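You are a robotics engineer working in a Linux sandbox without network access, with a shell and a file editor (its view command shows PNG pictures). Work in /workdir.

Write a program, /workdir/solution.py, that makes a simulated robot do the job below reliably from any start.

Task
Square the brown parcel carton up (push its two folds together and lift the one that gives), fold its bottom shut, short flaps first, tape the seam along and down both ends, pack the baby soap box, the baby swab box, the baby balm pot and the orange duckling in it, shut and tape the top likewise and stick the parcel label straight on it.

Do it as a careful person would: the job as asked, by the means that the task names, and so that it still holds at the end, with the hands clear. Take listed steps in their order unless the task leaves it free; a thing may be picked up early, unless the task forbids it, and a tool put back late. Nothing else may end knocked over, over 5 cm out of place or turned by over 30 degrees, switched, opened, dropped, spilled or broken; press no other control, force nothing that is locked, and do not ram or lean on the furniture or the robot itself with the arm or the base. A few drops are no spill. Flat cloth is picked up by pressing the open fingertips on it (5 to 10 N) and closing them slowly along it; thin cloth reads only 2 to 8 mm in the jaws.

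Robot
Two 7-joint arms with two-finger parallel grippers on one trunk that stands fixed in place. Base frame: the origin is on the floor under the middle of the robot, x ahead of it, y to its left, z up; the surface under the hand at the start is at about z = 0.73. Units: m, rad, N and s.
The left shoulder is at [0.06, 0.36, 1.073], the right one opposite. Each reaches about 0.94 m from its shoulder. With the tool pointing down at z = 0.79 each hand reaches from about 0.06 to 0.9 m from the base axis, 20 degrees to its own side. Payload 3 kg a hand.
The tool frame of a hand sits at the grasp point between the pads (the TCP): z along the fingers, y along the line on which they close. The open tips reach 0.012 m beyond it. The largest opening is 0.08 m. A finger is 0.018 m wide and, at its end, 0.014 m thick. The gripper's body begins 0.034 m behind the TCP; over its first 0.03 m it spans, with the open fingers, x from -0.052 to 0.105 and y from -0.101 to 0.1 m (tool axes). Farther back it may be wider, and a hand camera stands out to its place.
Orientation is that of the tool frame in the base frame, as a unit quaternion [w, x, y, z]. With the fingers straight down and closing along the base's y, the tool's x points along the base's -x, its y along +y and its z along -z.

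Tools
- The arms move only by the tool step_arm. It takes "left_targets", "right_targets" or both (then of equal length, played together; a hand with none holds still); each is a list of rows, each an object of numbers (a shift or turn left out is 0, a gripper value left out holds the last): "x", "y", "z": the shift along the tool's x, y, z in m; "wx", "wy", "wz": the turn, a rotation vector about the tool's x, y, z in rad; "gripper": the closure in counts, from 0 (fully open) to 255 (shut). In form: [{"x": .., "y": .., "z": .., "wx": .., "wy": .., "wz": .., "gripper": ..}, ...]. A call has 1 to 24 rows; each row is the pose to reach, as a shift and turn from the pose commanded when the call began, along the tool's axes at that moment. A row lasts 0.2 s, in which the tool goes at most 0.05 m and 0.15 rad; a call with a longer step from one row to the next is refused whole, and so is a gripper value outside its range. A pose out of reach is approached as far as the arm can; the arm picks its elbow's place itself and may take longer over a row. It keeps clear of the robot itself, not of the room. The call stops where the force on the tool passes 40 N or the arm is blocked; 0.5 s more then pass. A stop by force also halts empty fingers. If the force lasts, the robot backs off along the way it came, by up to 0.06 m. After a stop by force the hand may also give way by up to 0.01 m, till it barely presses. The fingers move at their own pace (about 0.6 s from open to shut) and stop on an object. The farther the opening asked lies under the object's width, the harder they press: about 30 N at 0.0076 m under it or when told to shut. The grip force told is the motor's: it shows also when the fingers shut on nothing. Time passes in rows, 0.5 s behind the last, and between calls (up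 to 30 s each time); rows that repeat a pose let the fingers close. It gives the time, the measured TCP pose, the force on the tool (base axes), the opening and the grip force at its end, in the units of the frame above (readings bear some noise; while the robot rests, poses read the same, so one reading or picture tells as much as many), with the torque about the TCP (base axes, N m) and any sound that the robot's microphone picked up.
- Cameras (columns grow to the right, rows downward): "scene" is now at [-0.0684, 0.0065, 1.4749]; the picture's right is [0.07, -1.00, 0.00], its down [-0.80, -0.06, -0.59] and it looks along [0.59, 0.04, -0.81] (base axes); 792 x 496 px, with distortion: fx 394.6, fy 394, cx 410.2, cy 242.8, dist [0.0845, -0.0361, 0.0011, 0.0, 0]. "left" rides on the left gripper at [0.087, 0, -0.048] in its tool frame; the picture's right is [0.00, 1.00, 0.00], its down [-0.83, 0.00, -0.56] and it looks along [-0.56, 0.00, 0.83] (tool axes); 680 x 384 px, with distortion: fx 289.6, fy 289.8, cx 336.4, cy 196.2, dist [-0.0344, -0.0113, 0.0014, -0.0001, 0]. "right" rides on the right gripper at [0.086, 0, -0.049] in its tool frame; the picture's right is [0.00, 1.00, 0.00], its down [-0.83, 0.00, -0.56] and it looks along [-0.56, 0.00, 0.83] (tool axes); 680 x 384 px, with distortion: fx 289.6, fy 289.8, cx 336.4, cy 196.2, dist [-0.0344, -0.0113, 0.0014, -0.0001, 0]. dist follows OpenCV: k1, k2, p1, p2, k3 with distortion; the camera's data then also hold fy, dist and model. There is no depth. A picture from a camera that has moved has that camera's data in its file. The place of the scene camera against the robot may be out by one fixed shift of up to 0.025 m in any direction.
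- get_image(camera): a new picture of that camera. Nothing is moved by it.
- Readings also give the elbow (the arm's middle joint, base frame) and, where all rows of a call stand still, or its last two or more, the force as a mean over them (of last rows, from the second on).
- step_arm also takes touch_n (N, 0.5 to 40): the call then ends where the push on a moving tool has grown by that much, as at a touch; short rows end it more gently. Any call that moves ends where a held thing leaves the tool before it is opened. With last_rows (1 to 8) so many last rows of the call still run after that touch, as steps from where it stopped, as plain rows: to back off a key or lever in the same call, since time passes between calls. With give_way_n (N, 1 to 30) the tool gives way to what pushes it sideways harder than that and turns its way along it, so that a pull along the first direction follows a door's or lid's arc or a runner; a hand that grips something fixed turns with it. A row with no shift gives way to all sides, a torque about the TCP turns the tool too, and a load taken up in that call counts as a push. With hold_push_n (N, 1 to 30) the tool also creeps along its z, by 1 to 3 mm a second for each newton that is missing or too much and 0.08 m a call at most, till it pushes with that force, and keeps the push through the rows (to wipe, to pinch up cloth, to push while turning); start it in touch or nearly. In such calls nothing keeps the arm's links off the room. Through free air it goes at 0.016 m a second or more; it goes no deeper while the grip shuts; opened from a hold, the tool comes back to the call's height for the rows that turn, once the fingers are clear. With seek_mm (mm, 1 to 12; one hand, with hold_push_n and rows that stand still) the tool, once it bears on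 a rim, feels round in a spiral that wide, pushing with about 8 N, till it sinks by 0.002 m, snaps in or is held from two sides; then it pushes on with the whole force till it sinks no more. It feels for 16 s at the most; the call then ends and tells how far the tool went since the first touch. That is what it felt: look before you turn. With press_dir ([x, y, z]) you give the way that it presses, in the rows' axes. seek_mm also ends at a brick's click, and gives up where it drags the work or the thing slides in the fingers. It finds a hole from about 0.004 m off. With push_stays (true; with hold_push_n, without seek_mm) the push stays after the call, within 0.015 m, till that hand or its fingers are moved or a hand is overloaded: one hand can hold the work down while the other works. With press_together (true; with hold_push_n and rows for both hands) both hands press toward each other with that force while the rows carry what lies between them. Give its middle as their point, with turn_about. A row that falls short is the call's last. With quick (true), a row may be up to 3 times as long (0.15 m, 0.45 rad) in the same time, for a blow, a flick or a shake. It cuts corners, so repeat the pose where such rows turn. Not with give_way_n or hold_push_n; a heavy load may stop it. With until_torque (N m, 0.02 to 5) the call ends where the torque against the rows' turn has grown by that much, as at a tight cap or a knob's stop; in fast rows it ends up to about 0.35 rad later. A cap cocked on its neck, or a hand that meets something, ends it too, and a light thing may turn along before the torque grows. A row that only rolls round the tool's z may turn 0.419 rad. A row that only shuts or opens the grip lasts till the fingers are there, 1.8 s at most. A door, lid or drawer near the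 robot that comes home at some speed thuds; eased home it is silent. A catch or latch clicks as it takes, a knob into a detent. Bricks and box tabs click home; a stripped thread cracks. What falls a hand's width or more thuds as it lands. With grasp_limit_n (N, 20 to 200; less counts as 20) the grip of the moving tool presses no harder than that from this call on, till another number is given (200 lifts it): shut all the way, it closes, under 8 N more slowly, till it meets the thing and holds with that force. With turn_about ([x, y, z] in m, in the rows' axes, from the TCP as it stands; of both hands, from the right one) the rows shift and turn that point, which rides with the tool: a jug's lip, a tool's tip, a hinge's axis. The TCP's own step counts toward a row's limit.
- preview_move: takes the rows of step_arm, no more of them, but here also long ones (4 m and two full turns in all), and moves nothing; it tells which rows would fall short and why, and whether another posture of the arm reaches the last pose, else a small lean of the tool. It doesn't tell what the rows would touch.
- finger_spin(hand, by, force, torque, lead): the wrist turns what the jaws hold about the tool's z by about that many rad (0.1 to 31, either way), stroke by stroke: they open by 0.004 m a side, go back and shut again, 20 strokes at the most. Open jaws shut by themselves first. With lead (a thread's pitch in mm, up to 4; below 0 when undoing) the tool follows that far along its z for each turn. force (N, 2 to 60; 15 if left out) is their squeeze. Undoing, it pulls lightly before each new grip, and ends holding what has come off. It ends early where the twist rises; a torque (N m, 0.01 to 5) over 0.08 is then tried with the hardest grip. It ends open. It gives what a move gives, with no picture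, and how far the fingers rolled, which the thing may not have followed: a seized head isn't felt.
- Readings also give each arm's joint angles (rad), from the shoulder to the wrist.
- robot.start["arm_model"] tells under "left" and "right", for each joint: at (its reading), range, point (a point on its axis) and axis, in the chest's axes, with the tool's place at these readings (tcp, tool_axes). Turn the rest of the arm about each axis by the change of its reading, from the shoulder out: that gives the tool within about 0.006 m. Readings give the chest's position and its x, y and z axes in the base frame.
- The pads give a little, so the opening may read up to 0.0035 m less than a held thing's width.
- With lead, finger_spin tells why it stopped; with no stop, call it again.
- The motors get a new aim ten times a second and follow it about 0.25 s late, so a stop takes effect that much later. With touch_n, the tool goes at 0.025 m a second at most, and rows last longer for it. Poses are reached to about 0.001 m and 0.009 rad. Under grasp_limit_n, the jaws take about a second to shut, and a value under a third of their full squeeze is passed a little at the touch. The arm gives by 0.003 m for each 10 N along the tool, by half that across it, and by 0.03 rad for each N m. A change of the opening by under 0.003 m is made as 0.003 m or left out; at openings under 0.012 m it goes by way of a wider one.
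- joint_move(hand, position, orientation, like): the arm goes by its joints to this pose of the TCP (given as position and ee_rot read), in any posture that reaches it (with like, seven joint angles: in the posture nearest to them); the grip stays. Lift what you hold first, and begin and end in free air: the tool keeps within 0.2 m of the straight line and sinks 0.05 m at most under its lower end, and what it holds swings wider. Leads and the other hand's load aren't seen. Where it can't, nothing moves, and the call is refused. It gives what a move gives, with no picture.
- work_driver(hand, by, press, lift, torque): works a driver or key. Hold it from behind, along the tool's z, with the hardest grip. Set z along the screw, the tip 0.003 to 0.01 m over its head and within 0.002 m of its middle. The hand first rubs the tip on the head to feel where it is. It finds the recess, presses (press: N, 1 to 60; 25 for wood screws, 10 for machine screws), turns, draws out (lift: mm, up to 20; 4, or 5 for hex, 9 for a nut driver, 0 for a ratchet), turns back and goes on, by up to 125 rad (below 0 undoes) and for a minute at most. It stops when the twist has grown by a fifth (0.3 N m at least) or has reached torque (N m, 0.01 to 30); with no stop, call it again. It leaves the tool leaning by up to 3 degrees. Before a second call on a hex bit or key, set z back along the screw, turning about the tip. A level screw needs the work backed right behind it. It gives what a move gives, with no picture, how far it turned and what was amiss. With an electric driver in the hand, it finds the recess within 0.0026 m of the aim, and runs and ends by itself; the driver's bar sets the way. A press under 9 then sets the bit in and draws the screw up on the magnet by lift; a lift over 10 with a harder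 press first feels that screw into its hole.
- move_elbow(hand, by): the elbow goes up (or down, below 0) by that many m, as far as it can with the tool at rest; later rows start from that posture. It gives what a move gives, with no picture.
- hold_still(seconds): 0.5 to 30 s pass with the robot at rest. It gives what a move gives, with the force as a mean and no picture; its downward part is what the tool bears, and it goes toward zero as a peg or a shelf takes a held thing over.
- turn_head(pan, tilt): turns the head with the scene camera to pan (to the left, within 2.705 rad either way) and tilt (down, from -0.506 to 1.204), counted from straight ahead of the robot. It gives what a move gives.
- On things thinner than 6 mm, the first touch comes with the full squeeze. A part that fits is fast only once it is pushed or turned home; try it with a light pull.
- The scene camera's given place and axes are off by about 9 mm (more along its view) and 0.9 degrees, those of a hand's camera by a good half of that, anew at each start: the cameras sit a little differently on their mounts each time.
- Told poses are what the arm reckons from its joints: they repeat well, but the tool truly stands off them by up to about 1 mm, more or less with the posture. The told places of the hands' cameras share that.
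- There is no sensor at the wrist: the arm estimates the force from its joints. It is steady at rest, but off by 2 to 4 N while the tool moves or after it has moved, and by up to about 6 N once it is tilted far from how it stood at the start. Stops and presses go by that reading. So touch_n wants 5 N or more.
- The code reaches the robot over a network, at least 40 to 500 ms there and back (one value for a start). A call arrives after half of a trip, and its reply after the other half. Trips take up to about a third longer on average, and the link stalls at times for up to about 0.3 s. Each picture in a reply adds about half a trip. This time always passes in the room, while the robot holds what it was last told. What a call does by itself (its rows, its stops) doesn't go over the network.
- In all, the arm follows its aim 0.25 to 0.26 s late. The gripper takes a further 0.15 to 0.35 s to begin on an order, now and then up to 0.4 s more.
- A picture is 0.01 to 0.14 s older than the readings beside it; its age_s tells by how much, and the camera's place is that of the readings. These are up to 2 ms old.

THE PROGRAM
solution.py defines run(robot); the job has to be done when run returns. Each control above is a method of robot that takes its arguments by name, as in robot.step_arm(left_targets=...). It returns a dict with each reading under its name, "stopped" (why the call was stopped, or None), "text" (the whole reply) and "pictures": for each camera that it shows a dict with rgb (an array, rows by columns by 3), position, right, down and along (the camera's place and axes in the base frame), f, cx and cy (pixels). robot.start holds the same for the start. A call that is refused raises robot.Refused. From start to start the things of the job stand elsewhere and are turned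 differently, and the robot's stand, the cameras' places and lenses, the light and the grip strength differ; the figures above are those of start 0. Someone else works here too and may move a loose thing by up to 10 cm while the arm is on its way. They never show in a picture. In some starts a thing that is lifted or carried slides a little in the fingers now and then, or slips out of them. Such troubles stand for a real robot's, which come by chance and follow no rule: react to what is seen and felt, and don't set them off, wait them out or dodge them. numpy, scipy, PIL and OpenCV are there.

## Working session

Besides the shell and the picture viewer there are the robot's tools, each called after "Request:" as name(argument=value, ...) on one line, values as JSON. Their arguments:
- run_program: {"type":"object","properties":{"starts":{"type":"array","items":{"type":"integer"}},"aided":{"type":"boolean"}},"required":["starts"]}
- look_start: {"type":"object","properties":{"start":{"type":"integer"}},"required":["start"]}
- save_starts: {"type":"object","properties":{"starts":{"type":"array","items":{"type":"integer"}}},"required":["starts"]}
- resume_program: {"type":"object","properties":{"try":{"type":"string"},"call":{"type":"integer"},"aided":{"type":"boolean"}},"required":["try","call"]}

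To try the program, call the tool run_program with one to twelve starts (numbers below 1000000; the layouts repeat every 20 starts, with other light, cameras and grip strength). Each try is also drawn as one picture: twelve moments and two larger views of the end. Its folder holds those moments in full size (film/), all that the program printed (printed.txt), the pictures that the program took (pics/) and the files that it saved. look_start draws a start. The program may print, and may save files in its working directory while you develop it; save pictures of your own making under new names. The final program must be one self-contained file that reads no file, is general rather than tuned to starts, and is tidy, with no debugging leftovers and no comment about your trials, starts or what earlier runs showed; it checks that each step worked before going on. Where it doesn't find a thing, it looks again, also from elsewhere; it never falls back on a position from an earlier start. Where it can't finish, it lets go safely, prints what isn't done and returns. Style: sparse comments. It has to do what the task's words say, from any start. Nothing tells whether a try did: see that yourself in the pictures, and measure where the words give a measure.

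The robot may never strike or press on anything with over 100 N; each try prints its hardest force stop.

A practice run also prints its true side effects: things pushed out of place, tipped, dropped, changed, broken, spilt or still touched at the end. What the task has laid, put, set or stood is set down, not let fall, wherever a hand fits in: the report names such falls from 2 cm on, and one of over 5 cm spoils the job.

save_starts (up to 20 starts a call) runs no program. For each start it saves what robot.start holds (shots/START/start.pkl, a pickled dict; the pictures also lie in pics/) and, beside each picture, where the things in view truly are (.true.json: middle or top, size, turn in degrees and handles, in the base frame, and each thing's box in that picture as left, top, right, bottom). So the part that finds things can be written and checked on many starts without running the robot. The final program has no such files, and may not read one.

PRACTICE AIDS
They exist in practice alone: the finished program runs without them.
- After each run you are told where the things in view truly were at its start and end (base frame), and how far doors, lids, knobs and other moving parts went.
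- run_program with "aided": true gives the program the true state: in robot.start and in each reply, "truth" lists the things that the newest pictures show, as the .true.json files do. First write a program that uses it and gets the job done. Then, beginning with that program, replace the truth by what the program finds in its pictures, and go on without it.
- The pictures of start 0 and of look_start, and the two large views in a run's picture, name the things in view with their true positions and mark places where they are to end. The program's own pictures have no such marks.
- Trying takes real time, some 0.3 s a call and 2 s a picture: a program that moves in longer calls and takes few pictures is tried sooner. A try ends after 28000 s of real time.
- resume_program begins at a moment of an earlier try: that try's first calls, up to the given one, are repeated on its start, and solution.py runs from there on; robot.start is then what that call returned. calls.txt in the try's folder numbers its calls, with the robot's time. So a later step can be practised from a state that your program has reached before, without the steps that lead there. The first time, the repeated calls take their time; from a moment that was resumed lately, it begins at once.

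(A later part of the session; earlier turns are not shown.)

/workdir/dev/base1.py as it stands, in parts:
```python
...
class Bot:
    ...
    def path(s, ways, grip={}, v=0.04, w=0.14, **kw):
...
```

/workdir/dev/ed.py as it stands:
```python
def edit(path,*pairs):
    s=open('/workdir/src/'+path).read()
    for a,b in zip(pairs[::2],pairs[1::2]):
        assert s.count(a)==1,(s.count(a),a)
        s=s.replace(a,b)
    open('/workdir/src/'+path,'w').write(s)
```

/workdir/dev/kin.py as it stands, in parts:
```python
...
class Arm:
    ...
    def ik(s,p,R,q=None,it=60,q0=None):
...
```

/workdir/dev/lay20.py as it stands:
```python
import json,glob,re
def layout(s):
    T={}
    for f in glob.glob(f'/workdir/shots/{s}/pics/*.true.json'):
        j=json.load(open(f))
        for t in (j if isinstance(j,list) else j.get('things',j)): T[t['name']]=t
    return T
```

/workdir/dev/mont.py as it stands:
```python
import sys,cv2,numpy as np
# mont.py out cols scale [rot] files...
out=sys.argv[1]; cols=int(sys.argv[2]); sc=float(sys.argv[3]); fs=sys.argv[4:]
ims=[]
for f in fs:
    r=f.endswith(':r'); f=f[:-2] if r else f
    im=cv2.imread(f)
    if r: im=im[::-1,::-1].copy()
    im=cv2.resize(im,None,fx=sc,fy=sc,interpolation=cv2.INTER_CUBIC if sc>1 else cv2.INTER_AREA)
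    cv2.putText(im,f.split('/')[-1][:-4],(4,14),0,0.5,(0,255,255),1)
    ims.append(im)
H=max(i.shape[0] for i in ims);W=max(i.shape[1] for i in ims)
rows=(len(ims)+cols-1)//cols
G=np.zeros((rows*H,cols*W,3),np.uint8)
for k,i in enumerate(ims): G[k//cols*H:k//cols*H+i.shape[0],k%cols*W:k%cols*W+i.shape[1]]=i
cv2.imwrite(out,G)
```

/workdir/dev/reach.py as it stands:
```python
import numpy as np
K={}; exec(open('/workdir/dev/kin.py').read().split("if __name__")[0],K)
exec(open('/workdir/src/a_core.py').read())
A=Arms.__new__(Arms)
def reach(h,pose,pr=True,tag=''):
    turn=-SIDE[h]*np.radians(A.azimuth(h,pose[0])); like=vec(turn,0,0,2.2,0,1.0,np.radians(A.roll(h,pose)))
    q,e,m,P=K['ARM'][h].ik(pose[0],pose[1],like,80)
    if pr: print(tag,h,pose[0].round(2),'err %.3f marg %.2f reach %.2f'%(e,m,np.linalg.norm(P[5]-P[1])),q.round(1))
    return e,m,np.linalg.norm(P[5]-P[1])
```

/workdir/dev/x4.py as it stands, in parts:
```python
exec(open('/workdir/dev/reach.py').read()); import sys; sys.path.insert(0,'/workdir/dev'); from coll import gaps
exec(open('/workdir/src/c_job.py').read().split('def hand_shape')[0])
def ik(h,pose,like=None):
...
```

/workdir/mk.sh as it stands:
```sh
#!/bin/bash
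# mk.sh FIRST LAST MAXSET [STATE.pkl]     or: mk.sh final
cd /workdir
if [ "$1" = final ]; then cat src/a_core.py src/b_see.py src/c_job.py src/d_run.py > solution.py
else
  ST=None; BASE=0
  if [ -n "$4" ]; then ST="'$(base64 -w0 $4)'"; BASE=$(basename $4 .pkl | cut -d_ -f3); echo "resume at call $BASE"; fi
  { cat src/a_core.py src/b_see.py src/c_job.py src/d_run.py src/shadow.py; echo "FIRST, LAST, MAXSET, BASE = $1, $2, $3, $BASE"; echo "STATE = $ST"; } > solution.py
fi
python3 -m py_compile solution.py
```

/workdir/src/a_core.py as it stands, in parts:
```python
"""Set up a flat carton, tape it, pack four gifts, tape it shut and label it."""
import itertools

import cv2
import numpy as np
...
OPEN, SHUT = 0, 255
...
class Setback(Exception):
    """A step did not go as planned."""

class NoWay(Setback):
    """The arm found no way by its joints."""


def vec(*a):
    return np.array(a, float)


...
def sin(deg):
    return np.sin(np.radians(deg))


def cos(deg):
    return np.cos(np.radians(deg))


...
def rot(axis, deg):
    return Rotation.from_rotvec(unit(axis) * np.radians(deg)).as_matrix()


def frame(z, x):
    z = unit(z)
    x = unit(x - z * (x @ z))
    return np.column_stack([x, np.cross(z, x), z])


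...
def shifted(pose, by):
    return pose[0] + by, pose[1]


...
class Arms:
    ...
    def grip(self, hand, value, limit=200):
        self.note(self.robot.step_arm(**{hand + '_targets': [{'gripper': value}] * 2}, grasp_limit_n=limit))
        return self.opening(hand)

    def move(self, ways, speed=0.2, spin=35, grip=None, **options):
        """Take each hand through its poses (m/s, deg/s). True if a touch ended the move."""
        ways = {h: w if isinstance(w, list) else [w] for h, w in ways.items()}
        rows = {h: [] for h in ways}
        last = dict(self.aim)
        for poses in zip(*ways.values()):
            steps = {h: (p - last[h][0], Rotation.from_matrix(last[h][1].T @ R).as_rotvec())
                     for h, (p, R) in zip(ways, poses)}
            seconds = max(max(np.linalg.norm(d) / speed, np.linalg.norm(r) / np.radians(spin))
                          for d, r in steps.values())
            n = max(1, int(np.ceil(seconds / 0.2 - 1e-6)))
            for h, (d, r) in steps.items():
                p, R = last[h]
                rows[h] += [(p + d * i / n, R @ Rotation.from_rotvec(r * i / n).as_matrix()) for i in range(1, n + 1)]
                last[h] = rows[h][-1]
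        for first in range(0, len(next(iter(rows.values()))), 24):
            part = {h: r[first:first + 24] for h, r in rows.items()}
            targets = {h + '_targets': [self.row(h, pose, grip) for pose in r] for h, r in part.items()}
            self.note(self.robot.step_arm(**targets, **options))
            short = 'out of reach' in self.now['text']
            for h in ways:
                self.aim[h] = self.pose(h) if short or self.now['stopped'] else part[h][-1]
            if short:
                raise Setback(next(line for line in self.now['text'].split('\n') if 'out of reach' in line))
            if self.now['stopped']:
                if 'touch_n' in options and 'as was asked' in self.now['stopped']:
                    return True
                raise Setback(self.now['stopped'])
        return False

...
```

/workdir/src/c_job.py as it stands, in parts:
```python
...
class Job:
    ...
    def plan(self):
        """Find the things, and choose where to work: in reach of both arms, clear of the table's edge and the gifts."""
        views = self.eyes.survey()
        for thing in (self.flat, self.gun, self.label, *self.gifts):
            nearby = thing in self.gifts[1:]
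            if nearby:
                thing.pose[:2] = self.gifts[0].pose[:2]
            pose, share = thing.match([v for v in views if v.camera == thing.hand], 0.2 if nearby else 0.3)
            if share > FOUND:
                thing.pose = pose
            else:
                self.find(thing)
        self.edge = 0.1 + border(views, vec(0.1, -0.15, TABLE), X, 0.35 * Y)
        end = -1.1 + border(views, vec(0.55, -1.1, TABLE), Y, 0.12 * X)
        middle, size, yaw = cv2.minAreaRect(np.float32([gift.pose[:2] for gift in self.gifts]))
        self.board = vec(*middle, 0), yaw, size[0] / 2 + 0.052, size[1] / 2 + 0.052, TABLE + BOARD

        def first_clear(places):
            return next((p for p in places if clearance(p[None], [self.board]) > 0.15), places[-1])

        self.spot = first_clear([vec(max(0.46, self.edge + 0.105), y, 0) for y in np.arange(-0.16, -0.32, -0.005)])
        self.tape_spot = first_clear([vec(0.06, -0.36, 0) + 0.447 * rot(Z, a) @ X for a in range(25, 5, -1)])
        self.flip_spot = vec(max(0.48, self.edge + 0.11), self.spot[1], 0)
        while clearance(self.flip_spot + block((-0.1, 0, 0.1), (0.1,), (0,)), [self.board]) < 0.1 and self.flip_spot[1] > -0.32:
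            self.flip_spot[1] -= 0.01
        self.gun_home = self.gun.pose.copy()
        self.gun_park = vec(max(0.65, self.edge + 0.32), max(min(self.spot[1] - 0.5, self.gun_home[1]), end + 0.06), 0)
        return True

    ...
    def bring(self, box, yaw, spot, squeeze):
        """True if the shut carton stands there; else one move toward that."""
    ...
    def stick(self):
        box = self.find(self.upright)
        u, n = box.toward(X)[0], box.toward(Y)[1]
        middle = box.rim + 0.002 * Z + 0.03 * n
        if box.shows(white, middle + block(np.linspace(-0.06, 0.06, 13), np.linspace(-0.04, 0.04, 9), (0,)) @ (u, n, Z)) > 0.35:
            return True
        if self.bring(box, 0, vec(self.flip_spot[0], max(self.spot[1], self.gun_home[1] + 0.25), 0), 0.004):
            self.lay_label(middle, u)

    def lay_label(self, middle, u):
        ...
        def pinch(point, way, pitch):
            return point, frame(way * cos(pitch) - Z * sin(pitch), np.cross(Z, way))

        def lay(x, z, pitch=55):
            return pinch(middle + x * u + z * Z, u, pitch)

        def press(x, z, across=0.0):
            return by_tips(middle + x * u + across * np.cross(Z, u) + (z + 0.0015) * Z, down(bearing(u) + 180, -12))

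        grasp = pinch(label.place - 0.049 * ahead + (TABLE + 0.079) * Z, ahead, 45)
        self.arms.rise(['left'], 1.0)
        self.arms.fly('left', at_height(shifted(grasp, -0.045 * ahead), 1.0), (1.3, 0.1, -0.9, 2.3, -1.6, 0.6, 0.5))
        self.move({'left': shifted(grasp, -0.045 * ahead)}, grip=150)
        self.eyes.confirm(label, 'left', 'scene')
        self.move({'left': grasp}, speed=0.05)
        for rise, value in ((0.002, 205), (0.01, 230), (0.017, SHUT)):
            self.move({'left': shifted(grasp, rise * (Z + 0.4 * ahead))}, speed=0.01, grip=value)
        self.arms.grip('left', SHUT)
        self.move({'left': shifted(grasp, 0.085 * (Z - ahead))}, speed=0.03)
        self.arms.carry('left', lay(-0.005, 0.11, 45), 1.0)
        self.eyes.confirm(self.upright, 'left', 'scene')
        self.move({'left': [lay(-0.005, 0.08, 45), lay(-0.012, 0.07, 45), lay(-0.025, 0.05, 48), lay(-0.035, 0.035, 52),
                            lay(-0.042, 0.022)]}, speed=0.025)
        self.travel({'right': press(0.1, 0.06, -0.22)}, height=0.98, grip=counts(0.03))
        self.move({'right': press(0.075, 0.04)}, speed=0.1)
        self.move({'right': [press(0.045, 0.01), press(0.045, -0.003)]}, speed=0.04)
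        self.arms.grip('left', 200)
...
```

```bash
cd /workdir; cat dev/kin.py; cat dev/coll.py; nproc; ls runs | tail -5
```

```text
import pickle,numpy as np
exec(open('/workdir/dev/base1.py').read().split('class Bot')[0])
S=pickle.load(open('/workdir/shots/19/start.pkl','rb')); M=S['arm_model']; CH=V(0,0,1.0729)
def skew(a): return np.array([[0,-a[2],a[1]],[a[2],0,-a[0]],[-a[1],a[0],0]])
class Arm:
    def __init__(s,h):
        m=M[h]; s.h=h; s.at=V(*m['at']); s.ax=[unit(a) for a in m['axis']]; s.pt=[V(*p)+CH for p in m['point']]
        s.lo,s.hi=np.array(m['range']).T; s.tcp=V(*m['tcp'])+CH; s.R=np.array(m['tool_axes']).T
        s.K=[skew(a) for a in s.ax]; s.K2=[k@k for k in s.K]
    def fk(s,q):
        R=np.eye(3); t=np.zeros(3); A=[];P=[]
        for i in range(7):
            A.append(R@s.ax[i]); P.append(R@s.pt[i]+t); d=q[i]-s.at[i]
            r=np.eye(3)+np.sin(d)*s.K[i]+(1-np.cos(d))*s.K2[i]
            t=t+R@(s.pt[i]-r@s.pt[i]); R=R@r
        return R@s.tcp+t,R@s.R,np.array(A),np.array(P)
    def ik(s,p,R,q=None,it=60,q0=None):
        q=s.at.copy() if q is None else q.copy()
        mid=V(0,0,0,2.0,0,1.2,-0.8)
        for k in range(it):
            t,r,A,P=s.fk(q)
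            e=np.r_[p-t,Rot.from_matrix(R@r.T).as_rotvec()*0.3]
            J=np.r_[np.cross(A,t-P).T,A.T*0.3]
            Ji=J.T@np.linalg.inv(J@J.T+1e-4*np.eye(6))
            g=-(q-mid)*V(0.3,0.1,1,0,0.15,0,0)*0.1
            g+=0.5*(np.maximum(0,s.lo+0.35-q)-np.maximum(0,q-s.hi+0.35))
            dq=Ji@e+(np.eye(7)-Ji@J)@g*(k<it-8)
            dq*=min(1,0.3/np.abs(dq).max()); q=np.clip(q+dq,s.lo,s.hi)
        t,r,A,P=s.fk(q)
        err=np.linalg.norm(p-t)+0.1*np.linalg.norm(Rot.from_matrix(R@r.T).as_rotvec())
        return q,err,min((q-s.lo).min(),(s.hi-q).min()),P
ARM={h:Arm(h) for h in('left','right')}
def chk(h,poses,pr=True,tag=''):
    a=ARM[h]; q=a.at; out=[]
    p0,R0,_,_=a.fk(q)
    for p,R in poses:
        rv=Rot.from_matrix(R0.T@R).as_rotvec(); n=int(np.linalg.norm(rv)/0.5)+1
        for i in range(1,n+1):
            q,e,m,P=a.ik(p0+(p-p0)*i/n,R0@Rot.from_rotvec(rv*i/n).as_matrix(),q,40 if i==n else 12)
        p0,R0=p,R; out.append((e,m,q,P))
        if pr: print(tag,h[0],p.round(3),'err %.3f marg %.2f'%(e,m),q.round(2),'elb',P[3].round(2),'wr',P[4].round(2))
    return out
if __name__=='__main__':
    print(ARM['left'].fk(V(2.217,1.023,-0.935,2.297,-0.529,0.056,1.998))[3])
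    print(ARM['left'].fk(V(1.742,0.763,-0.672,2.22,-0.733,0.12,1.97))[3])
    chk('left',[(V(0.38,-0.112,0.747),down(0)@rot(Y,-33*D))])
    chk('left',[(V(0.38,-0.112,0.747),down(-60*D)@rot(Y,-5*D))])
    chk('right',[(V(0.38,-0.112,0.747),down(0)@rot(Y,-33*D))])
import numpy as np
def parts(arm,q):
    t,R,A,P=arm.fk(np.array(q)); z=R[:,2]
    L=lambda a,b:np.linspace(a,b,9)
    return dict(upper=L(P[1],P[3]),fore=L(P[3],P[5]),w6=L(P[5],t-0.21*z),flange=L(t-0.25*z,t-0.1*z),hand=L(t-0.065*z-0.08*R[:,1],t-0.065*z+0.08*R[:,1]),cam=L(t-0.06*z,t-0.06*z+0.085*R[:,0]))
RAD=dict(upper=0.065,fore=0.065,w6=0.055,flange=0.05,hand=0.03,cam=0.02)
def gaps(ARM,ql,qr):
    a,b=parts(ARM['left'],ql),parts(ARM['right'],qr)
    return sorted((round(float(np.linalg.norm(a[i][:,None]-b[j],axis=2).min()-RAD[i]-RAD[j]),3),i,j) for i in a for j in b)
if __name__=='__main__':
    K={}; exec(open('/workdir/dev/kin.py').read().split("if __name__")[0],K)
    print(gaps(K['ARM'],[1.047,0.131,0.208,2.154,-0.171,0.836,1.367],[0.311,0.499,-0.005,1.873,0.003,0.77,0.3])[:3])
    print(gaps(K['ARM'],[1.197, 0.52, -0.204, 1.721, 0.126, 0.913, 1.534],[-0.038, 0.122, 0.119, 2.04, 1.068, 1.705, 0.557])[:3])
    print(gaps(K['ARM'],[-0.194, -0.286, 0.948, 2.335, 0.325, 0.958, 0.974],[0.106, -0.065, 0.347, 1.998, -0.084, 1.557, -0.332])[:3])
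    t,R,A,P=K['ARM']['left'].fk(K['ARM']['left'].at); print(t,P)
2
075_start25
076_start0
076_start1
076_start10
076_start19
```

```bash
cd /workdir; cat > dev/x6.py <<'E'
exec(open('/workdir/dev/reach.py').read()); exec(open('/workdir/dev/lay20.py').read())
for s in range(20):
    T=layout(s); l=T['parcel label']; print(s,l['centre'],round(l['yaw']+90), 'd=%.3f az=%.0f'%(np.hypot(l['centre'][0]-.06,l['centre'][1]-.36),np.degrees(np.arctan2(l['centre'][1]-.36,l['centre'][0]-.06))), [ (k,v['centre']) for k,v in T.items() if 'board' in k or 'tray' in k])
print(list(T))
E
python3 dev/x6.py; ls runs/076_start19 runs/076_start19/film
```

```text
0 [0.627, 0.282, 0.805] -13 d=0.572 az=-8 [('gift board', [0.395, 0.267, 0.734])]
1 [0.617, 0.084, 0.805] -6 d=0.622 az=-26 [('gift board', [0.408, 0.042, 0.734])]
2 [0.81, 0.045, 0.805] 6 d=0.813 az=-23 [('gift board', [0.571, 0.189, 0.734])]
3 [0.613, 0.196, 0.805] -14 d=0.577 az=-17 []
4 [0.697, 0.198, 0.805] -2 d=0.657 az=-14 [('gift board', [0.503, 0.221, 0.734])]
5 [0.613, 0.176, 0.805] 14 d=0.583 az=-18 [('gift board', [0.409, 0.203, 0.734])]
6 [0.717, 0.199, 0.805] 16 d=0.676 az=-14 [('gift board', [0.503, 0.303, 0.734])]
7 [0.726, 0.147, 0.805] -23 d=0.699 az=-18 [('gift board', [0.441, 0.174, 0.734])]
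8 [0.717, 0.096, 0.805] 5 d=0.708 az=-22 [('gift board', [0.444, 0.132, 0.734])]
9 [0.589, 0.231, 0.805] 3 d=0.545 az=-14 [('gift board', [0.398, 0.237, 0.734])]
10 [0.734, 0.09, 0.805] 2 d=0.726 az=-22 [('gift board', [0.554, 0.087, 0.734])]
11 [0.624, 0.173, 0.805] -20 d=0.594 az=-18 [('gift board', [0.416, 0.177, 0.734])]
12 [0.708, 0.15, 0.805] -10 d=0.681 az=-18 [('gift board', [0.432, 0.267, 0.734])]
13 [0.588, 0.157, 0.805] -18 d=0.566 az=-21 []
14 [0.734, 0.282, 0.805] 22 d=0.678 az=-7 [('gift board', [0.506, 0.275, 0.734])]
15 [0.747, 0.16, 0.805] 25 d=0.716 az=-16 [('gift board', [0.501, 0.105, 0.734])]
16 [0.686, 0.091, 0.805] -6 d=0.681 az=-23 []
17 [0.715, 0.323, 0.805] 36 d=0.656 az=-3 [('gift board', [0.451, 0.25, 0.734])]
18 [0.631, 0.279, 0.805] -28 d=0.577 az=-8 [('gift board', [0.433, 0.155, 0.734])]
19 [0.673, 0.147, 0.805] 23 d=0.649 az=-19 [('gift board', [0.457, 0.307, 0.734])]
['brown parcel carton', 'baby soap box', 'brown parcel carton inside', 'baby swab box', 'baby balm pot', 'orange duckling', 'parcel label', 'brown parcel carton left bottom flap', 'brown parcel carton left wall', 'brown parcel carton front bottom flap', 'brown parcel carton back bottom flap', 'brown parcel carton back wall', 'brown parcel carton left top flap', 'gift board', 'brown parcel carton front top flap', 'blue tape gun']
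runs/076_start19:
calls.txt
film
film.png
full.txt
log.jsonl
pics
printed.txt
solution.py
state_0_0.pkl
state_10_421.pkl
state_10_445.pkl
state_11_449.pkl
state_11_465.pkl
state_11_494.pkl
state_12_501.pkl
state_12_511.pkl
state_12_560.pkl
state_13_570.pkl
state_13_581.pkl
state_13_597.pkl
state_13_637.pkl
state_14_644.pkl
state_14_660.pkl
state_1_30.pkl
state_1_45.pkl
state_2_123.pkl
state_2_51.pkl
state_2_68.pkl
state_2_91.pkl
state_3_130.pkl
state_3_140.pkl
state_3_168.pkl
state_4_174.pkl
state_4_184.pkl
state_4_233.pkl
state_5_240.pkl
state_5_250.pkl
state_5_264.pkl
state_5_286.pkl
state_6_290.pkl
state_6_299.pkl
state_6_317.pkl
state_6_332.pkl
state_7_340.pkl
state_7_358.pkl
state_8_366.pkl
state_8_390.pkl
state_9_394.pkl
state_9_417.pkl

runs/076_start19/film:
00_0s.png
01_72s.png
02_146s.png
03_315s.png
04_512s.png
05_614s.png
06_780s.png
07_971s.png
08_1140s.png
09_1311s.png
10_1400s.png
11_1504s.png
```

```bash
cd /workdir; cat > dev/x5.py <<'E'
import sys
exec(open('/workdir/dev/reach.py').read()); exec(open('/workdir/dev/lay20.py').read())
arm=K['ARM']['left']
def pinch(p,way,pitch,lean,side): return p,frame(way*cos(pitch)-Z*sin(pitch),side*np.cross(Z,way))@rot(Y,lean)
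LAB={s:layout(s)['parcel label'] for s in range(20)}
def test(side,lean,pitch,like,by,ss=range(20)):
    o=[]; u=rot(Z,by)@X
    for s in ss:
        l=LAB[s]; a=rot(Z,l['yaw']+90)@X; g=vec(*l['centre'])-0.049*a
        W=[g-0.045*a+0.195*Z,g-0.045*a,g,g+0.085*(Z-a),g-0.085*a+0.195*Z]; c=vec(.48,-.15,0)
        P=[pinch(w,a,pitch,lean,side) for w in W]+[pinch(c+x*u+z*Z,u,p,lean,side) for x,z,p in ((0,1,pitch),(-.04,.87,max(pitch,55)),(-.11,.92,max(pitch,55)))]
        q,e,m,_=arm.ik(*P[0],vec(*like),12); worst=(m-20*e,0,q); q0=q; sing=9
        for k,(A_,B_) in enumerate(zip(P,P[1:])):
            rv=Rotation.from_matrix(A_[1].T@B_[1]).as_rotvec()
            for f in np.linspace(0,1,5)[1:]:
                q,e,m,_=arm.ik(A_[0]+(B_[0]-A_[0])*f,A_[1]@Rotation.from_rotvec(rv*f).as_matrix(),q,10); sing=min(sing,abs(q[5]))
                if m-20*e<worst[0]: worst=(m-20*e,k+1,q)
        o.append((worst[0],s,worst[1],worst[2],sing,q0,q))
    return o
if __name__=='__main__':
  for side,lean,pitch,like in eval(sys.argv[1]):
    o=test(side,lean,pitch,like,-15,(0,2,3,9,11,13,15,17,18,19))
    print(side,lean,pitch,like,'sing %.2f'%min(x[4] for x in o),*['%d:%.2f@%d%s'%(s,m,k,str(q.round(1).tolist()).replace(' ','')) for m,s,k,q,*_ in sorted(o,key=lambda x:x[0])[:3]],flush=True)
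E
python3 dev/x5.py "[(-1,l,p,(-0.6,0.2,0.9,2.4,1.5,0.5,0.3)) for l in (0,15,30) for p in (45,52)]+[(1,l,p,(1.2,0.2,-0.9,2.3,-1.5,0.6,0.3)) for l in (15,25,32) for p in (45,52)]+[(s,l,p,(0.3,0.2,0,2.3,0,0,-s*1.5)) for s in (1,-1) for l in (0,) for p in (56,60,64)]"
```

```text
-1 0 45 (-0.6, 0.2, 0.9, 2.4, 1.5, 0.5, 0.3) sing 0.03 15:-2.84@0[0.4,0.6,0.4,1.5,2.0,-0.6,0.2] 19:-2.44@0[0.5,0.5,0.3,1.8,1.9,-0.6,0.4] 17:-2.22@0[0.2,0.5,0.4,1.9,1.9,-0.6,0.4]
-1 0 52 (-0.6, 0.2, 0.9, 2.4, 1.5, 0.5, 0.3) sing 0.00 19:-2.72@0[0.3,0.5,0.5,1.7,2.0,-0.6,0.3] 11:-1.37@5[1.0,0.6,0.1,1.4,2.4,-0.6,-0.3] 17:-1.34@0[0.5,0.5,-0.1,1.7,2.3,-0.6,0.0]
-1 15 45 (-0.6, 0.2, 0.9, 2.4, 1.5, 0.5, 0.3) sing 0.02 13:-2.51@5[0.4,0.0,0.2,2.2,2.9,-0.1,-1.7] 3:-2.50@5[0.4,0.0,0.2,2.2,2.9,-0.1,-1.7] 0:-1.28@5[1.5,0.2,-0.8,2.0,2.9,-0.1,-1.1]
-1 15 52 (-0.6, 0.2, 0.9, 2.4, 1.5, 0.5, 0.3) sing 0.00 15:-0.77@0[0.2,0.5,0.6,1.7,1.9,-0.6,0.2] 19:-0.44@0[0.2,0.3,0.6,2.0,1.8,-0.6,0.5] 17:-0.33@0[-0.2,0.4,0.7,2.0,1.8,-0.6,0.4]
-1 30 45 (-0.6, 0.2, 0.9, 2.4, 1.5, 0.5, 0.3) sing 0.00 19:-2.41@0[1.3,0.2,-0.9,2.1,2.9,-0.0,-1.2] 17:-1.13@0[1.0,0.2,-0.8,2.1,2.9,0.0,-0.9] 9:-0.07@5[0.5,0.1,0.4,2.1,2.9,0.0,-0.9]
-1 30 52 (-0.6, 0.2, 0.9, 2.4, 1.5, 0.5, 0.3) sing 0.00 19:-0.01@1[1.3,0.7,-0.7,2.1,2.9,0.3,-0.2] 17:0.01@1[0.8,0.7,-0.6,2.1,2.9,0.3,-0.3] 2:0.07@7[0.4,0.5,0.6,2.4,0.3,-0.5,1.7]
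1 15 45 (1.2, 0.2, -0.9, 2.3, -1.5, 0.6, 0.3) sing 0.10 0:0.05@1[0.6,0.4,-0.5,2.4,-2.8,0.4,1.4] 18:0.08@1[1.8,-0.9,-2.1,2.5,-2.8,0.6,0.1] 11:0.22@1[0.7,0.4,-0.3,2.4,-2.6,0.4,1.2]
1 15 52 (1.2, 0.2, -0.9, 2.3, -1.5, 0.6, 0.3) sing 0.01 0:0.18@1[0.5,0.4,-0.3,2.4,-2.7,0.3,1.2] 13:0.25@4[0.4,-0.4,-0.0,2.8,-1.4,0.3,-0.2] 9:0.25@4[0.4,-0.4,-0.0,2.8,-1.2,0.6,-0.1]
1 25 45 (1.2, 0.2, -0.9, 2.3, -1.5, 0.6, 0.3) sing 0.09 18:-0.17@1[0.5,0.4,-0.4,2.5,-2.9,0.5,1.3] 13:0.26@4[0.5,-0.4,-0.0,2.8,-1.6,0.5,0.1] 0:0.29@4[0.2,-0.3,-0.1,2.8,-1.8,0.4,0.1]
1 25 52 (1.2, 0.2, -0.9, 2.3, -1.5, 0.6, 0.3) sing 0.03 18:0.04@1[0.5,0.4,-0.4,2.4,-2.8,0.4,1.1] 13:0.27@4[0.5,-0.4,-0.0,2.8,-1.3,0.5,-0.1] 0:0.28@4[0.2,-0.3,-0.1,2.8,-1.5,0.4,-0.2]
1 32 45 (1.2, 0.2, -0.9, 2.3, -1.5, 0.6, 0.3) sing 0.25 18:0.16@1[0.7,0.4,-0.5,2.5,-2.7,0.6,1.1] 0:0.27@4[0.3,-0.3,-0.1,2.8,-1.7,0.6,0.1] 13:0.28@4[0.5,-0.3,0.0,2.8,-1.5,0.7,0.1]
1 32 52 (1.2, 0.2, -0.9, 2.3, -1.5, 0.6, 0.3) sing 0.23 18:0.28@1[0.6,0.4,-0.5,2.4,-2.6,0.4,0.9] 0:0.29@4[0.3,-0.3,-0.1,2.7,-1.5,0.6,-0.1] 13:0.30@4[0.5,-0.3,0.0,2.7,-1.3,0.7,-0.1]
1 0 56 (0.3, 0.2, 0, 2.3, 0, 0, -1.5) sing 0.00 13:-0.80@1[-0.1,0.6,0.6,2.7,0.5,-0.6,-2.0] 0:-0.69@1[2.5,-0.7,-2.3,2.7,0.5,-0.6,-2.4] 3:-0.63@1[-0.2,0.6,0.5,2.6,0.5,-0.6,-2.0]
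1 0 60 (0.3, 0.2, 0, 2.3, 0, 0, -1.5) sing 0.01 18:-0.38@1[0.5,0.4,-0.3,2.4,2.0,0.3,-3.6] 0:-0.02@1[0.9,0.5,-0.6,2.4,2.3,0.2,-3.6] 13:0.02@1[0.0,0.5,0.4,2.7,0.5,-0.6,-2.0]
1 0 64 (0.3, 0.2, 0, 2.3, 0, 0, -1.5) sing 0.01 18:-0.19@1[0.1,0.4,0.1,2.4,1.9,0.1,-3.6] 0:-0.02@1[0.6,0.4,-0.3,2.3,2.2,0.1,-3.6] 13:0.08@4[0.9,-0.0,-0.2,2.8,1.1,-0.2,-2.4]
-1 0 56 (0.3, 0.2, 0, 2.3, 0, 0, 1.5) sing 0.00 9:-6.91@6[0.1,1.7,1.9,2.2,-2.9,2.4,2.1] 13:-0.77@1[-0.1,0.6,0.5,2.7,0.4,-0.6,1.1] 0:-0.68@1[2.5,-0.7,-2.3,2.7,0.5,-0.6,0.8]
-1 0 60 (0.3, 0.2, 0, 2.3, 0, 0, 1.5) sing 0.00 11:-1.45@5[0.7,0.3,0.2,2.0,-0.7,0.5,2.1] 19:-1.38@0[1.8,0.3,-1.3,2.3,-0.3,0.5,2.1] 9:-0.86@0[0.2,-0.3,0.0,2.8,-0.7,0.2,2.1]
-1 0 64 (0.3, 0.2, 0, 2.3, 0, 0, 1.5) sing 0.00 19:-1.47@0[1.5,0.2,-1.0,2.2,-0.4,0.6,2.1] 18:-1.40@5[0.4,0.3,0.5,2.0,-0.8,0.6,2.1] 11:-1.23@5[0.7,0.3,0.2,2.0,-0.6,0.6,2.1]
```

```bash
cd /workdir; cat > dev/e1.py <<'E'
import sys; sys.path.insert(0,'/workdir/dev')
from ed import edit
edit('/workdir/src/c_job.py',
"return point, frame(way * cos(pitch) - Z * sin(pitch), np.cross(Z, way))","return point, frame(way * cos(pitch) - Z * sin(pitch), np.cross(Z, way)) @ rot(Y, 30)",
"def lay(x, z, pitch=55):","def lay(x, z, pitch=57):",
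"(1.3, 0.1, -0.9, 2.3, -1.6, 0.6, 0.5)","(1.2, 0.2, -0.9, 2.3, -1.5, 0.6, 0.3)",
"if self.bring(box, 0, vec(self.flip_spot[0], max(","if self.bring(box, -15, vec(self.flip_spot[0], max(",
"0.447 * rot","0.455 * rot")
E
cat dev/ed.py; python3 dev/e1.py; python3 dev/dry.py '(0,2,9,13,17,18)' stick 2>&1 | cut -c1-170
```

```text
def edit(path,*pairs):
    s=open('/workdir/src/'+path).read()
    for a,b in zip(pairs[::2],pairs[1::2]):
        assert s.count(a)==1,(s.count(a),a)
        s=s.replace(a,b)
    open('/workdir/src/'+path,'w').write(s)
LAYOUT 0 edge 0.236 spot [ 0.46 -0.16] tape_spot [ 0.465 -0.171] flip_spot [ 0.48 -0.16] pack [ 0.46 -0.16]
     13 lay_label l lim 0.001 601 [0.54, 0.3, 0.81] [1.9, -0.9, -2.1, 2.5, -2.8, 0.5, 0.3]
     13 lay_label l err 0.074 616 [0.37, -0.13, 0.92] [2.9, -1.4, -1.5, 2.2, -2.0, 1.8, 0.4]
     13 lay_label gap 0.057 614 (-0.022, 'hand', 'flange')
LAYOUT 2 edge 0.386 spot [ 0.491 -0.16 ] tape_spot [ 0.465 -0.171] flip_spot [ 0.496 -0.16 ] pack [ 0.486 -0.16 ]
     13 lay_label gap 0.033 614 (0.002, 'hand', 'flange')
LAYOUT 9 edge 0.236 spot [ 0.46 -0.16] tape_spot [ 0.465 -0.171] flip_spot [ 0.48 -0.16] pack [ 0.46 -0.16]
     13 lay_label gap 0.033 614 (0.002, 'hand', 'flange')
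LAYOUT 13 edge 0.236 spot [ 0.46 -0.16] tape_spot [ 0.465 -0.171] flip_spot [ 0.48 -0.16] pack [ 0.46 -0.16]
     13 lay_label l err 0.022 601 [0.5, 0.19, 0.85] [0.6, 0.2, -0.2, 2.5, -2.9, 0.3, 1.6]
     13 lay_label l lim 0.101 605 [0.54, 0.17, 0.81] [-0.1, 0.4, 0.4, 2.3, -2.9, 0.4, 1.2]
     13 lay_label gap 0.033 614 (0.002, 'hand', 'flange')
LAYOUT 17 edge 0.336 spot [ 0.46 -0.16] tape_spot [ 0.465 -0.171] flip_spot [ 0.48 -0.16] pack [ 0.456 -0.16 ]
     13 lay_label gap 0.033 614 (0.002, 'hand', 'flange')
LAYOUT 18 edge 0.236 spot [ 0.46 -0.16] tape_spot [ 0.465 -0.171] flip_spot [ 0.48 -0.16] pack [ 0.46 -0.16]
     13 lay_label l err 0.074 616 [0.37, -0.13, 0.92] [2.9, -1.4, -1.5, 2.2, -2.0, 1.8, 0.4]
     13 lay_label gap 0.057 614 (-0.022, 'hand', 'flange')Traceback (most recent call last):
  File "/workdir/dev/e1.py", line 3, in <module>
    edit('/workdir/src/c_job.py',
    ~~~~^^^^^^^^^^^^^^^^^^^^^^^^^
    "return point, frame(way * cos(pitch) - Z * sin(pitch), np.cross(Z, way))","return point, frame(way * cos(pitch) - Z * sin(pitch), np.cross(Z, way)) @ rot(Y, 30)",
    ^^^^^^^^^^^^^^^^^^^^^^^^^^^^^^^^^^^^^^^^^^^^^^^^^^^^^^^^^^^^^^^^^^^^^^^^^^^^^^^^^^^^^^^^^^^^^^^^^^^^^^^^^^^^^^^^^^^^^^^^^^^^^^^^^^^^^^^^^^^^^^^^^^^^^^^^^^^^^^^^^^^
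    ...<2 lines>...
    "if self.bring(box, 0, vec(self.flip_spot[0], max(","if self.bring(box, -15, vec(self.flip_spot[0], max(",
    ^^^^^^^^^^^^^^^^^^^^^^^^^^^^^^^^^^^^^^^^^^^^^^^^^^^^^^^^^^^^^^^^^^^^^^^^^^^^^^^^^^^^^^^^^^^^^^^^^^^^^^^^^^
    "0.447 * rot","0.455 * rot")
    ^^^^^^^^^^^^^^^^^^^^^^^^^^^^
  File "/workdir/dev/ed.py", line 2, in edit
    s=open('/workdir/src/'+path).read()
      ~~~~^^^^^^^^^^^^^^^^^^^^^^
FileNotFoundError: [Errno 2] No such file or directory: '/workdir/src//workdir/src/c_job.py'
```

```bash
cd /workdir; sed -i "s#/workdir/src/c_job.py#c_job.py#" dev/e1.py; python3 dev/e1.py; python3 dev/dry.py '(0,2,9,13,17,18,15,11)' stick 2>&1 | cut -c1-170
```

```text
LAYOUT 0 edge 0.236 spot [ 0.46 -0.16] tape_spot [ 0.472 -0.168] flip_spot [ 0.48 -0.16] pack [ 0.46 -0.16]
     13 lay_label gap 0.034 614 (0.001, 'hand', 'flange')
LAYOUT 2 edge 0.386 spot [ 0.491 -0.16 ] tape_spot [ 0.472 -0.168] flip_spot [ 0.496 -0.16 ] pack [ 0.486 -0.16 ]
     13 lay_label gap 0.034 614 (0.001, 'hand', 'flange')
LAYOUT 9 edge 0.236 spot [ 0.46 -0.16] tape_spot [ 0.472 -0.168] flip_spot [ 0.48 -0.16] pack [ 0.46 -0.16]
     13 lay_label gap 0.034 614 (0.001, 'hand', 'flange')
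LAYOUT 13 edge 0.236 spot [ 0.46 -0.16] tape_spot [ 0.472 -0.168] flip_spot [ 0.48 -0.16] pack [ 0.46 -0.16]
     13 lay_label gap 0.034 614 (0.001, 'hand', 'flange')
LAYOUT 17 edge 0.336 spot [ 0.46 -0.16] tape_spot [ 0.472 -0.168] flip_spot [ 0.48 -0.16] pack [ 0.456 -0.16 ]
     13 lay_label gap 0.034 614 (0.001, 'hand', 'flange')
LAYOUT 18 edge 0.236 spot [ 0.46 -0.16] tape_spot [ 0.472 -0.168] flip_spot [ 0.48 -0.16] pack [ 0.46 -0.16]
     13 lay_label gap 0.034 614 (0.001, 'hand', 'flange')
LAYOUT 15 edge 0.336 spot [ 0.46  -0.185] tape_spot [ 0.479 -0.182] flip_spot [ 0.48  -0.235] pack [ 0.436 -0.2  ]
     13 lay_label gap 0.034 614 (0.001, 'hand', 'flange')
LAYOUT 11 edge 0.236 spot [ 0.46 -0.16] tape_spot [ 0.472 -0.168] flip_spot [ 0.48 -0.16] pack [ 0.46 -0.2 ]
     13 lay_label gap 0.034 614 (0.001, 'hand', 'flange')
```

```bash
cd /workdir; ls runs/076_start0/state_1[23]*; cat runs/076_start0/printed.txt | cut -c1-200 | tail -8; F=$(ls runs/076_start0/state_13_* | sort -t_ -k4 -n | head -1); ./mk.sh 13 14 0 $F
```

```text
runs/076_start0/state_12_508.pkl
runs/076_start0/state_12_518.pkl
runs/076_start0/state_12_567.pkl
runs/076_start0/state_13_577.pkl
runs/076_start0/state_13_588.pkl
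runs/076_start0/state_13_606.pkl
runs/076_start0/state_13_626.pkl
While trying to stick the label on: left hand out of reach, approached as far as the arm can: row 2 (row 2: joint 6 at its end (1 is at the shoulder); short by 0.017 m and 0.0 rad)
    at 623 step:1425 stick:1250 lay_label:1267 travel:198 move:149
While trying to stick the label on: left hand out of reach, approached as far as the arm can: row 2 (row 2: joint 6 at its end (1 is at the shoulder); short by 0.017 m and 0.0 rad)
    at 641 step:1425 stick:1250 lay_label:1267 travel:198 move:149
resume at call 577
```

Request:
resume_program(try="076_start0", call=577, aided=true)

```text
start 0: the program ran to its end; ended at 1507 s after 61 calls; force stops 0; side effects: pc label is still touched; picture: runs/077_start0/film.png
truly, at the start (base frame, m): brown parcel carton middle [0.424, -0.065, 0.732], turned -23.0 degrees; baby soap box middle [0.461, 0.292, 0.754], turned -127.0 degrees; brown parcel carton inside top [0.405, -0.111, 0.808], turned -23.0 degrees; baby swab box middle [0.33, 0.246, 0.759], turned -117.0 degrees; baby balm pot middle [0.385, 0.338, 0.758], turned 149.0 degrees; orange duckling middle [0.405, 0.201, 0.761], turned 79.0 degrees; parcel label middle [0.627, 0.282, 0.805], turned -103.0 degrees; label feeder middle [0.652, 0.277, 0.767], turned -103.0 degrees; brown parcel carton left wall middle [0.396, -0.053, 0.738], turned to 2.0 degrees (shut 90.0, open 0.0); brown parcel carton back wall middle [0.562, -0.124, 0.741], turned to 178.0 degrees (shut 90.0, open 0.0); gift board middle [0.395, 0.267, 0.734], turned 149.0 degrees; brown parcel carton left top flap middle [0.432, 0.03, 0.738], turned to 0.0 degrees (shut 90.0, open 0.0); brown parcel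 carton front top flap middle [0.461, 0.021, 0.732], turned to 0.0 degrees (shut 90.0, open 0.0); brown parcel carton back top flap middle [0.599, -0.038, 0.741], turned to 0.0 degrees (shut 90.0, open 0.0); brown parcel carton left bottom flap middle [0.361, -0.136, 0.738], turned to 0.0 degrees (shut 90.0, open 0.0); brown parcel carton front bottom flap middle [0.387, -0.151, 0.732], turned to 0.0 degrees (shut 90.0, open 0.0)
truly, at the end (base frame, m): brown parcel carton middle [0.46, -0.234, 0.787], turned 164.0 degrees; parcel label middle [0.631, 0.281, 0.813], turned -103.0 degrees; label feeder middle [0.652, 0.277, 0.767], turned -103.0 degrees; gift board middle [0.395, 0.267, 0.734], turned 149.0 degrees; blue tape gun middle [0.461, -0.61, 0.759], turned 0.0 degrees; brown parcel carton back wall middle [0.501, -0.086, 0.787], turned to 90.2 degrees (shut 90.0, open 0.0); brown parcel carton back top flap middle [0.491, -0.123, 0.843], turned to 90.2 degrees (shut 90.0, open 0.0); parcel leaflet middle [0.878, -0.044, 0.863], turned -81.0 degrees
truly, parts that move: brown parcel carton left wall turns from 90 (shut) to 0 (open) degrees: 2 at the start, 2 to 135 on the way, 89.8 at the end; brown parcel carton back wall turns from 90 (shut) to 0 (open) degrees: 178 at the start, 45 to 178 on the way, 90.2 at the end; brown parcel carton left top flap turns from 90 (shut) to 0 (open) degrees: 0 at the start, -78.9 to 109.8 on the way, 89.9 at the end; brown parcel carton front top flap turns from 90 (shut) to 0 (open) degrees: 0 at the start, -78.5 to 90.3 on the way, 90.2 at the end; brown parcel carton back top flap turns from 90 (shut) to 0 (open) degrees: 0 at the start, -80.3 to 90.3 on the way, 90.2 at the end; brown parcel carton left bottom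 flap turns from 90 (shut) to 0 (open) degrees: 0 at the start, 0 to 111.2 on the way, 89.7 at the end; brown parcel carton front bottom flap turns from 90 (shut) to 0 (open) degrees: 0 at the start, -0.3 to 90.3 on the way, 90 at the end; brown parcel carton back bottom flap turns from 90 (shut) to 0 (open) degrees: 0 at the start, -22.5 to 90.3 on the way, 90 at the end
While trying to stick the label on: stopped in row 5 (left hand): the held thing left the tool; the commanded pose is now the measured one
    at 635 step:1455 stick:1276 lay_label:1299 move:170
```

```bash
cd /workdir; cat runs/077_start0/full.txt | cut -c1-200; cat dev/lg.py; python3 dev/lg.py 077_start0 626 640 l 'parcel label' | cut -c1-250; ls runs/077_start0/pics | tail -8
```

```text
== 13 stick the label on call 577 t=1382
  585 find carton 0.468 -0.174 214 91 88 90 84 87 err -0 -3 -0 1 -2 -0 -7 -3 share 0.79
  591 confirm carton 0.468 -0.174 214 91 88 90 84 87 err -0 -3 -0 1 -2 -0 -7 -3
== 13 stick the label on call 595 t=1425
  605 find carton 0.462 -0.157 165 93 89 88 91 88 err 1 -2 -0 3 -0 -2 1 -2 share 0.84
  611 confirm carton 0.462 -0.157 165 93 89 88 91 88 err 1 -2 -0 3 nan -2 1 -2
== 13 stick the label on call 613 t=1462
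  622 find carton 0.481 -0.163 164 93 89 88 89 88 err 1 -2 0 3 -1 -2 -1 -2 share 0.83
  627 find label 0.626 0.282 -13 err -1 -0 0 share 1.00
  632 confirm label 0.626 0.282 -13 err -1 -0 0
    at 635 step:1455 stick:1276 lay_label:1299 move:170
import json,sys,numpy as np
np.set_printoptions(precision=3,suppress=True,linewidth=220)
def load(run): return [json.loads(l) for l in open('/workdir/runs/'+run+'/log.jsonl')]
if __name__=='__main__':
    L=load(sys.argv[1]); a,b=int(sys.argv[2]),int(sys.argv[3]); hands=sys.argv[4] if len(sys.argv)>4 else 'lr'; keys=sys.argv[5:]
    for d in L:
        if a<=d['n']<=b:
            o='%d %s %s '%(d['n'],d['m'][:5],d['at'].split('>')[-1])
            for h in ('left','right'):
                t=d['tool'][h]
                if h[0] in hands: o+='%s %s op %.4f F %s '%(h[0],np.array(t[0]),t[3],np.round(t[4]).astype(int))+(str(np.round(t[2],2)) if 'q' in hands else '')
            for k in keys:
                for n,t in d['T'].items():
                    if n==k or (len(k)>1 and k in n): o+=' | %s %s'%(n,' '.join(str(v) for v in t.values()))
            print(o,d['text'] or '',d['stopped'] or '')
626 step_ look:652 l [0.623 0.282 0.993] op 0.0799 F [ 0  1 -1]  | parcel label [0.627, 0.282, 0.805] -103.0 0  
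627 get_i snap:644 l [0.623 0.282 0.993] op 0.0799 F [ 0  1 -1]  | parcel label [0.627, 0.282, 0.805] -103.0 0  
628 step_ lay_label:1293 l [0.623 0.282 1.   ] op 0.0799 F [ 0 -1 -1]  | parcel label [0.627, 0.282, 0.805] -103.0 0  
629 joint lay_label:1294 l [0.534 0.302 1.001] op 0.0799 F [1 1 1]  | parcel label [0.627, 0.282, 0.805] -103.0 0  
630 step_ lay_label:1295 l [0.535 0.302 0.809] op 0.0327 F [-1 -1  2]  | parcel label [0.627, 0.282, 0.805] -103.0 0  
631 get_i snap:644 l [0.535 0.302 0.809] op 0.0327 F [-1 -1  2]  | parcel label [0.627, 0.282, 0.805] -103.0 0  
632 get_i snap:644 l [0.535 0.302 0.809] op 0.0327 F [-1 -1  2]  | parcel label [0.627, 0.282, 0.805] -103.0 0  
633 step_ lay_label:1297 l [0.578 0.293 0.809] op 0.0327 F [-2  0  1]  | parcel label [0.627, 0.282, 0.805] -103.0 0  
634 step_ lay_label:1299 l [0.577 0.293 0.813] op 0.0139 F [-9  2  5]  | parcel label [0.627, 0.282, 0.808] -103.0 0  
635 step_ lay_label:1299 l [0.581 0.292 0.821] op 0.0086 F [ 0 -1  0]  | parcel label [0.631, 0.281, 0.813] -103.0 0  stopped in row 5 (left hand): the held thing left the tool; the commanded pose is now the measured one
636 get_i snap:644 l [0.581 0.292 0.821] op 0.0086 F [ 0 -1  0]  | parcel label [0.631, 0.281, 0.813] -103.0 0  
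637 get_i snap:644 l [0.581 0.292 0.821] op 0.0086 F [ 0 -1  0]  | parcel label [0.631, 0.281, 0.813] -103.0 0  
638 get_i snap:644 l [0.581 0.292 0.821] op 0.0086 F [ 0 -1  0]  | parcel label [0.631, 0.281, 0.813] -103.0 0  
694_scene.json
694_scene.png
698_scene.json
698_scene.png
699_left.json
699_left.png
700_right.json
700_right.png
```

```bash
cd /workdir; ls runs/077_start0/pics/*left.png | tail -3; python3 dev/mont.py /tmp/m.png 2 1 $(ls runs/077_start0/pics/*left.png | tail -2); python3 dev/lg.py 076_start19 612 622 l 'parcel label' | cut -c1-200
```

```text
runs/077_start0/pics/689_left.png
runs/077_start0/pics/693_left.png
runs/077_start0/pics/699_left.png
612 step_ lay_label:1267 l [0.622 0.166 1.   ] op 0.0800 F [ 1  0 -2]  | parcel label [0.673, 0.147, 0.805] -67.0 0  
613 joint lay_label:1267 l [0.586 0.112 1.   ] op 0.0800 F [ 0 -2 -4]  | parcel label [0.673, 0.147, 0.805] -67.0 0  
614 step_ lay_label:1267 l [0.587 0.111 0.809] op 0.0326 F [ 1 -3 -1]  | parcel label [0.673, 0.147, 0.805] -67.0 0  
615 get_i snap:627 l [0.587 0.111 0.809] op 0.0326 F [ 1 -3 -1]  | parcel label [0.673, 0.147, 0.805] -67.0 0  
616 get_i snap:627 l [0.587 0.111 0.809] op 0.0326 F [ 1 -3 -1]  | parcel label [0.673, 0.147, 0.805] -67.0 0  
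617 step_ lay_label:1269 l [0.628 0.129 0.809] op 0.0326 F [ 0 -2 -2]  | parcel label [0.673, 0.147, 0.805] -67.0 0  
618 step_ lay_label:1270 l [0.627 0.128 0.816] op 0.0086 F [-6  2 13]  | parcel label [0.673, 0.148, 0.81] -67.0 0  
619 step_ lay_label:1271 l [0.55  0.096 0.894] op 0.0003 F [ 0 -1 -3]  | parcel label [0.582, 0.108, 0.848] -68.0 56  
620 step_ lay_label:1272 l [0.55  0.097 1.   ] op 0.0003 F [-2 -3 -2]  | parcel label [0.583, 0.109, 0.955] -68.0 53  
621 step_ lay_label:1272 l [ 0.475 -0.131  0.956] op 0.0003 F [0 0 0]  | parcel label [0.509, -0.132, 0.909] -91.0 56  
622 get_i snap:627 l [ 0.475 -0.131  0.956] op 0.0003 F [0 0 0]  | parcel label [0.51, -0.132, 0.91] -91.0 54  
```

View /tmp/m.png

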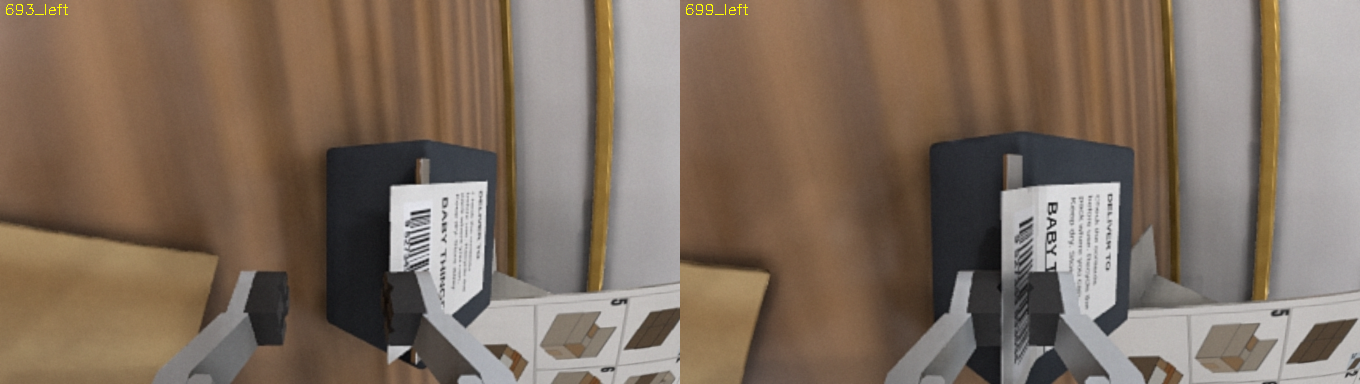

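```bash
cd /workdir; cat > dev/e1.py <<'E'
import sys; sys.path.insert(0,'/workdir/dev')
from ed import edit
edit('a_core.py',
"import itertools\n","import itertools\nfrom contextlib import suppress\n",
'''class NoWay(Setback):''','''class Slip(Setback):
    """What was held has left the fingers."""


class NoWay(Setback):''',
"""                    return True
                raise Setback(self.now['stopped'])""","""                    return True
                raise (Slip if 'left the tool' in self.now['stopped'] else Setback)(self.now['stopped'])""")
edit('c_job.py',
"""            self.move({'left': shifted(grasp, rise * (Z + 0.4 * ahead))}, speed=0.01, grip=value)
        self.arms.grip('left', SHUT)
""","""            with suppress(Slip):
                self.move({'left': shifted(grasp, rise * (Z + 0.4 * ahead))}, speed=0.01)
            self.arms.grip('left', value)
""",
"((0.002, 205), (0.01, 230), (0.017, SHUT))","((0.005, 200), (0.012, 225), (0.017, SHUT))")
E
python3 dev/e1.py; ./mk.sh 13 14 0 runs/076_start0/state_13_577.pkl
```

```text
resume at call 577
```

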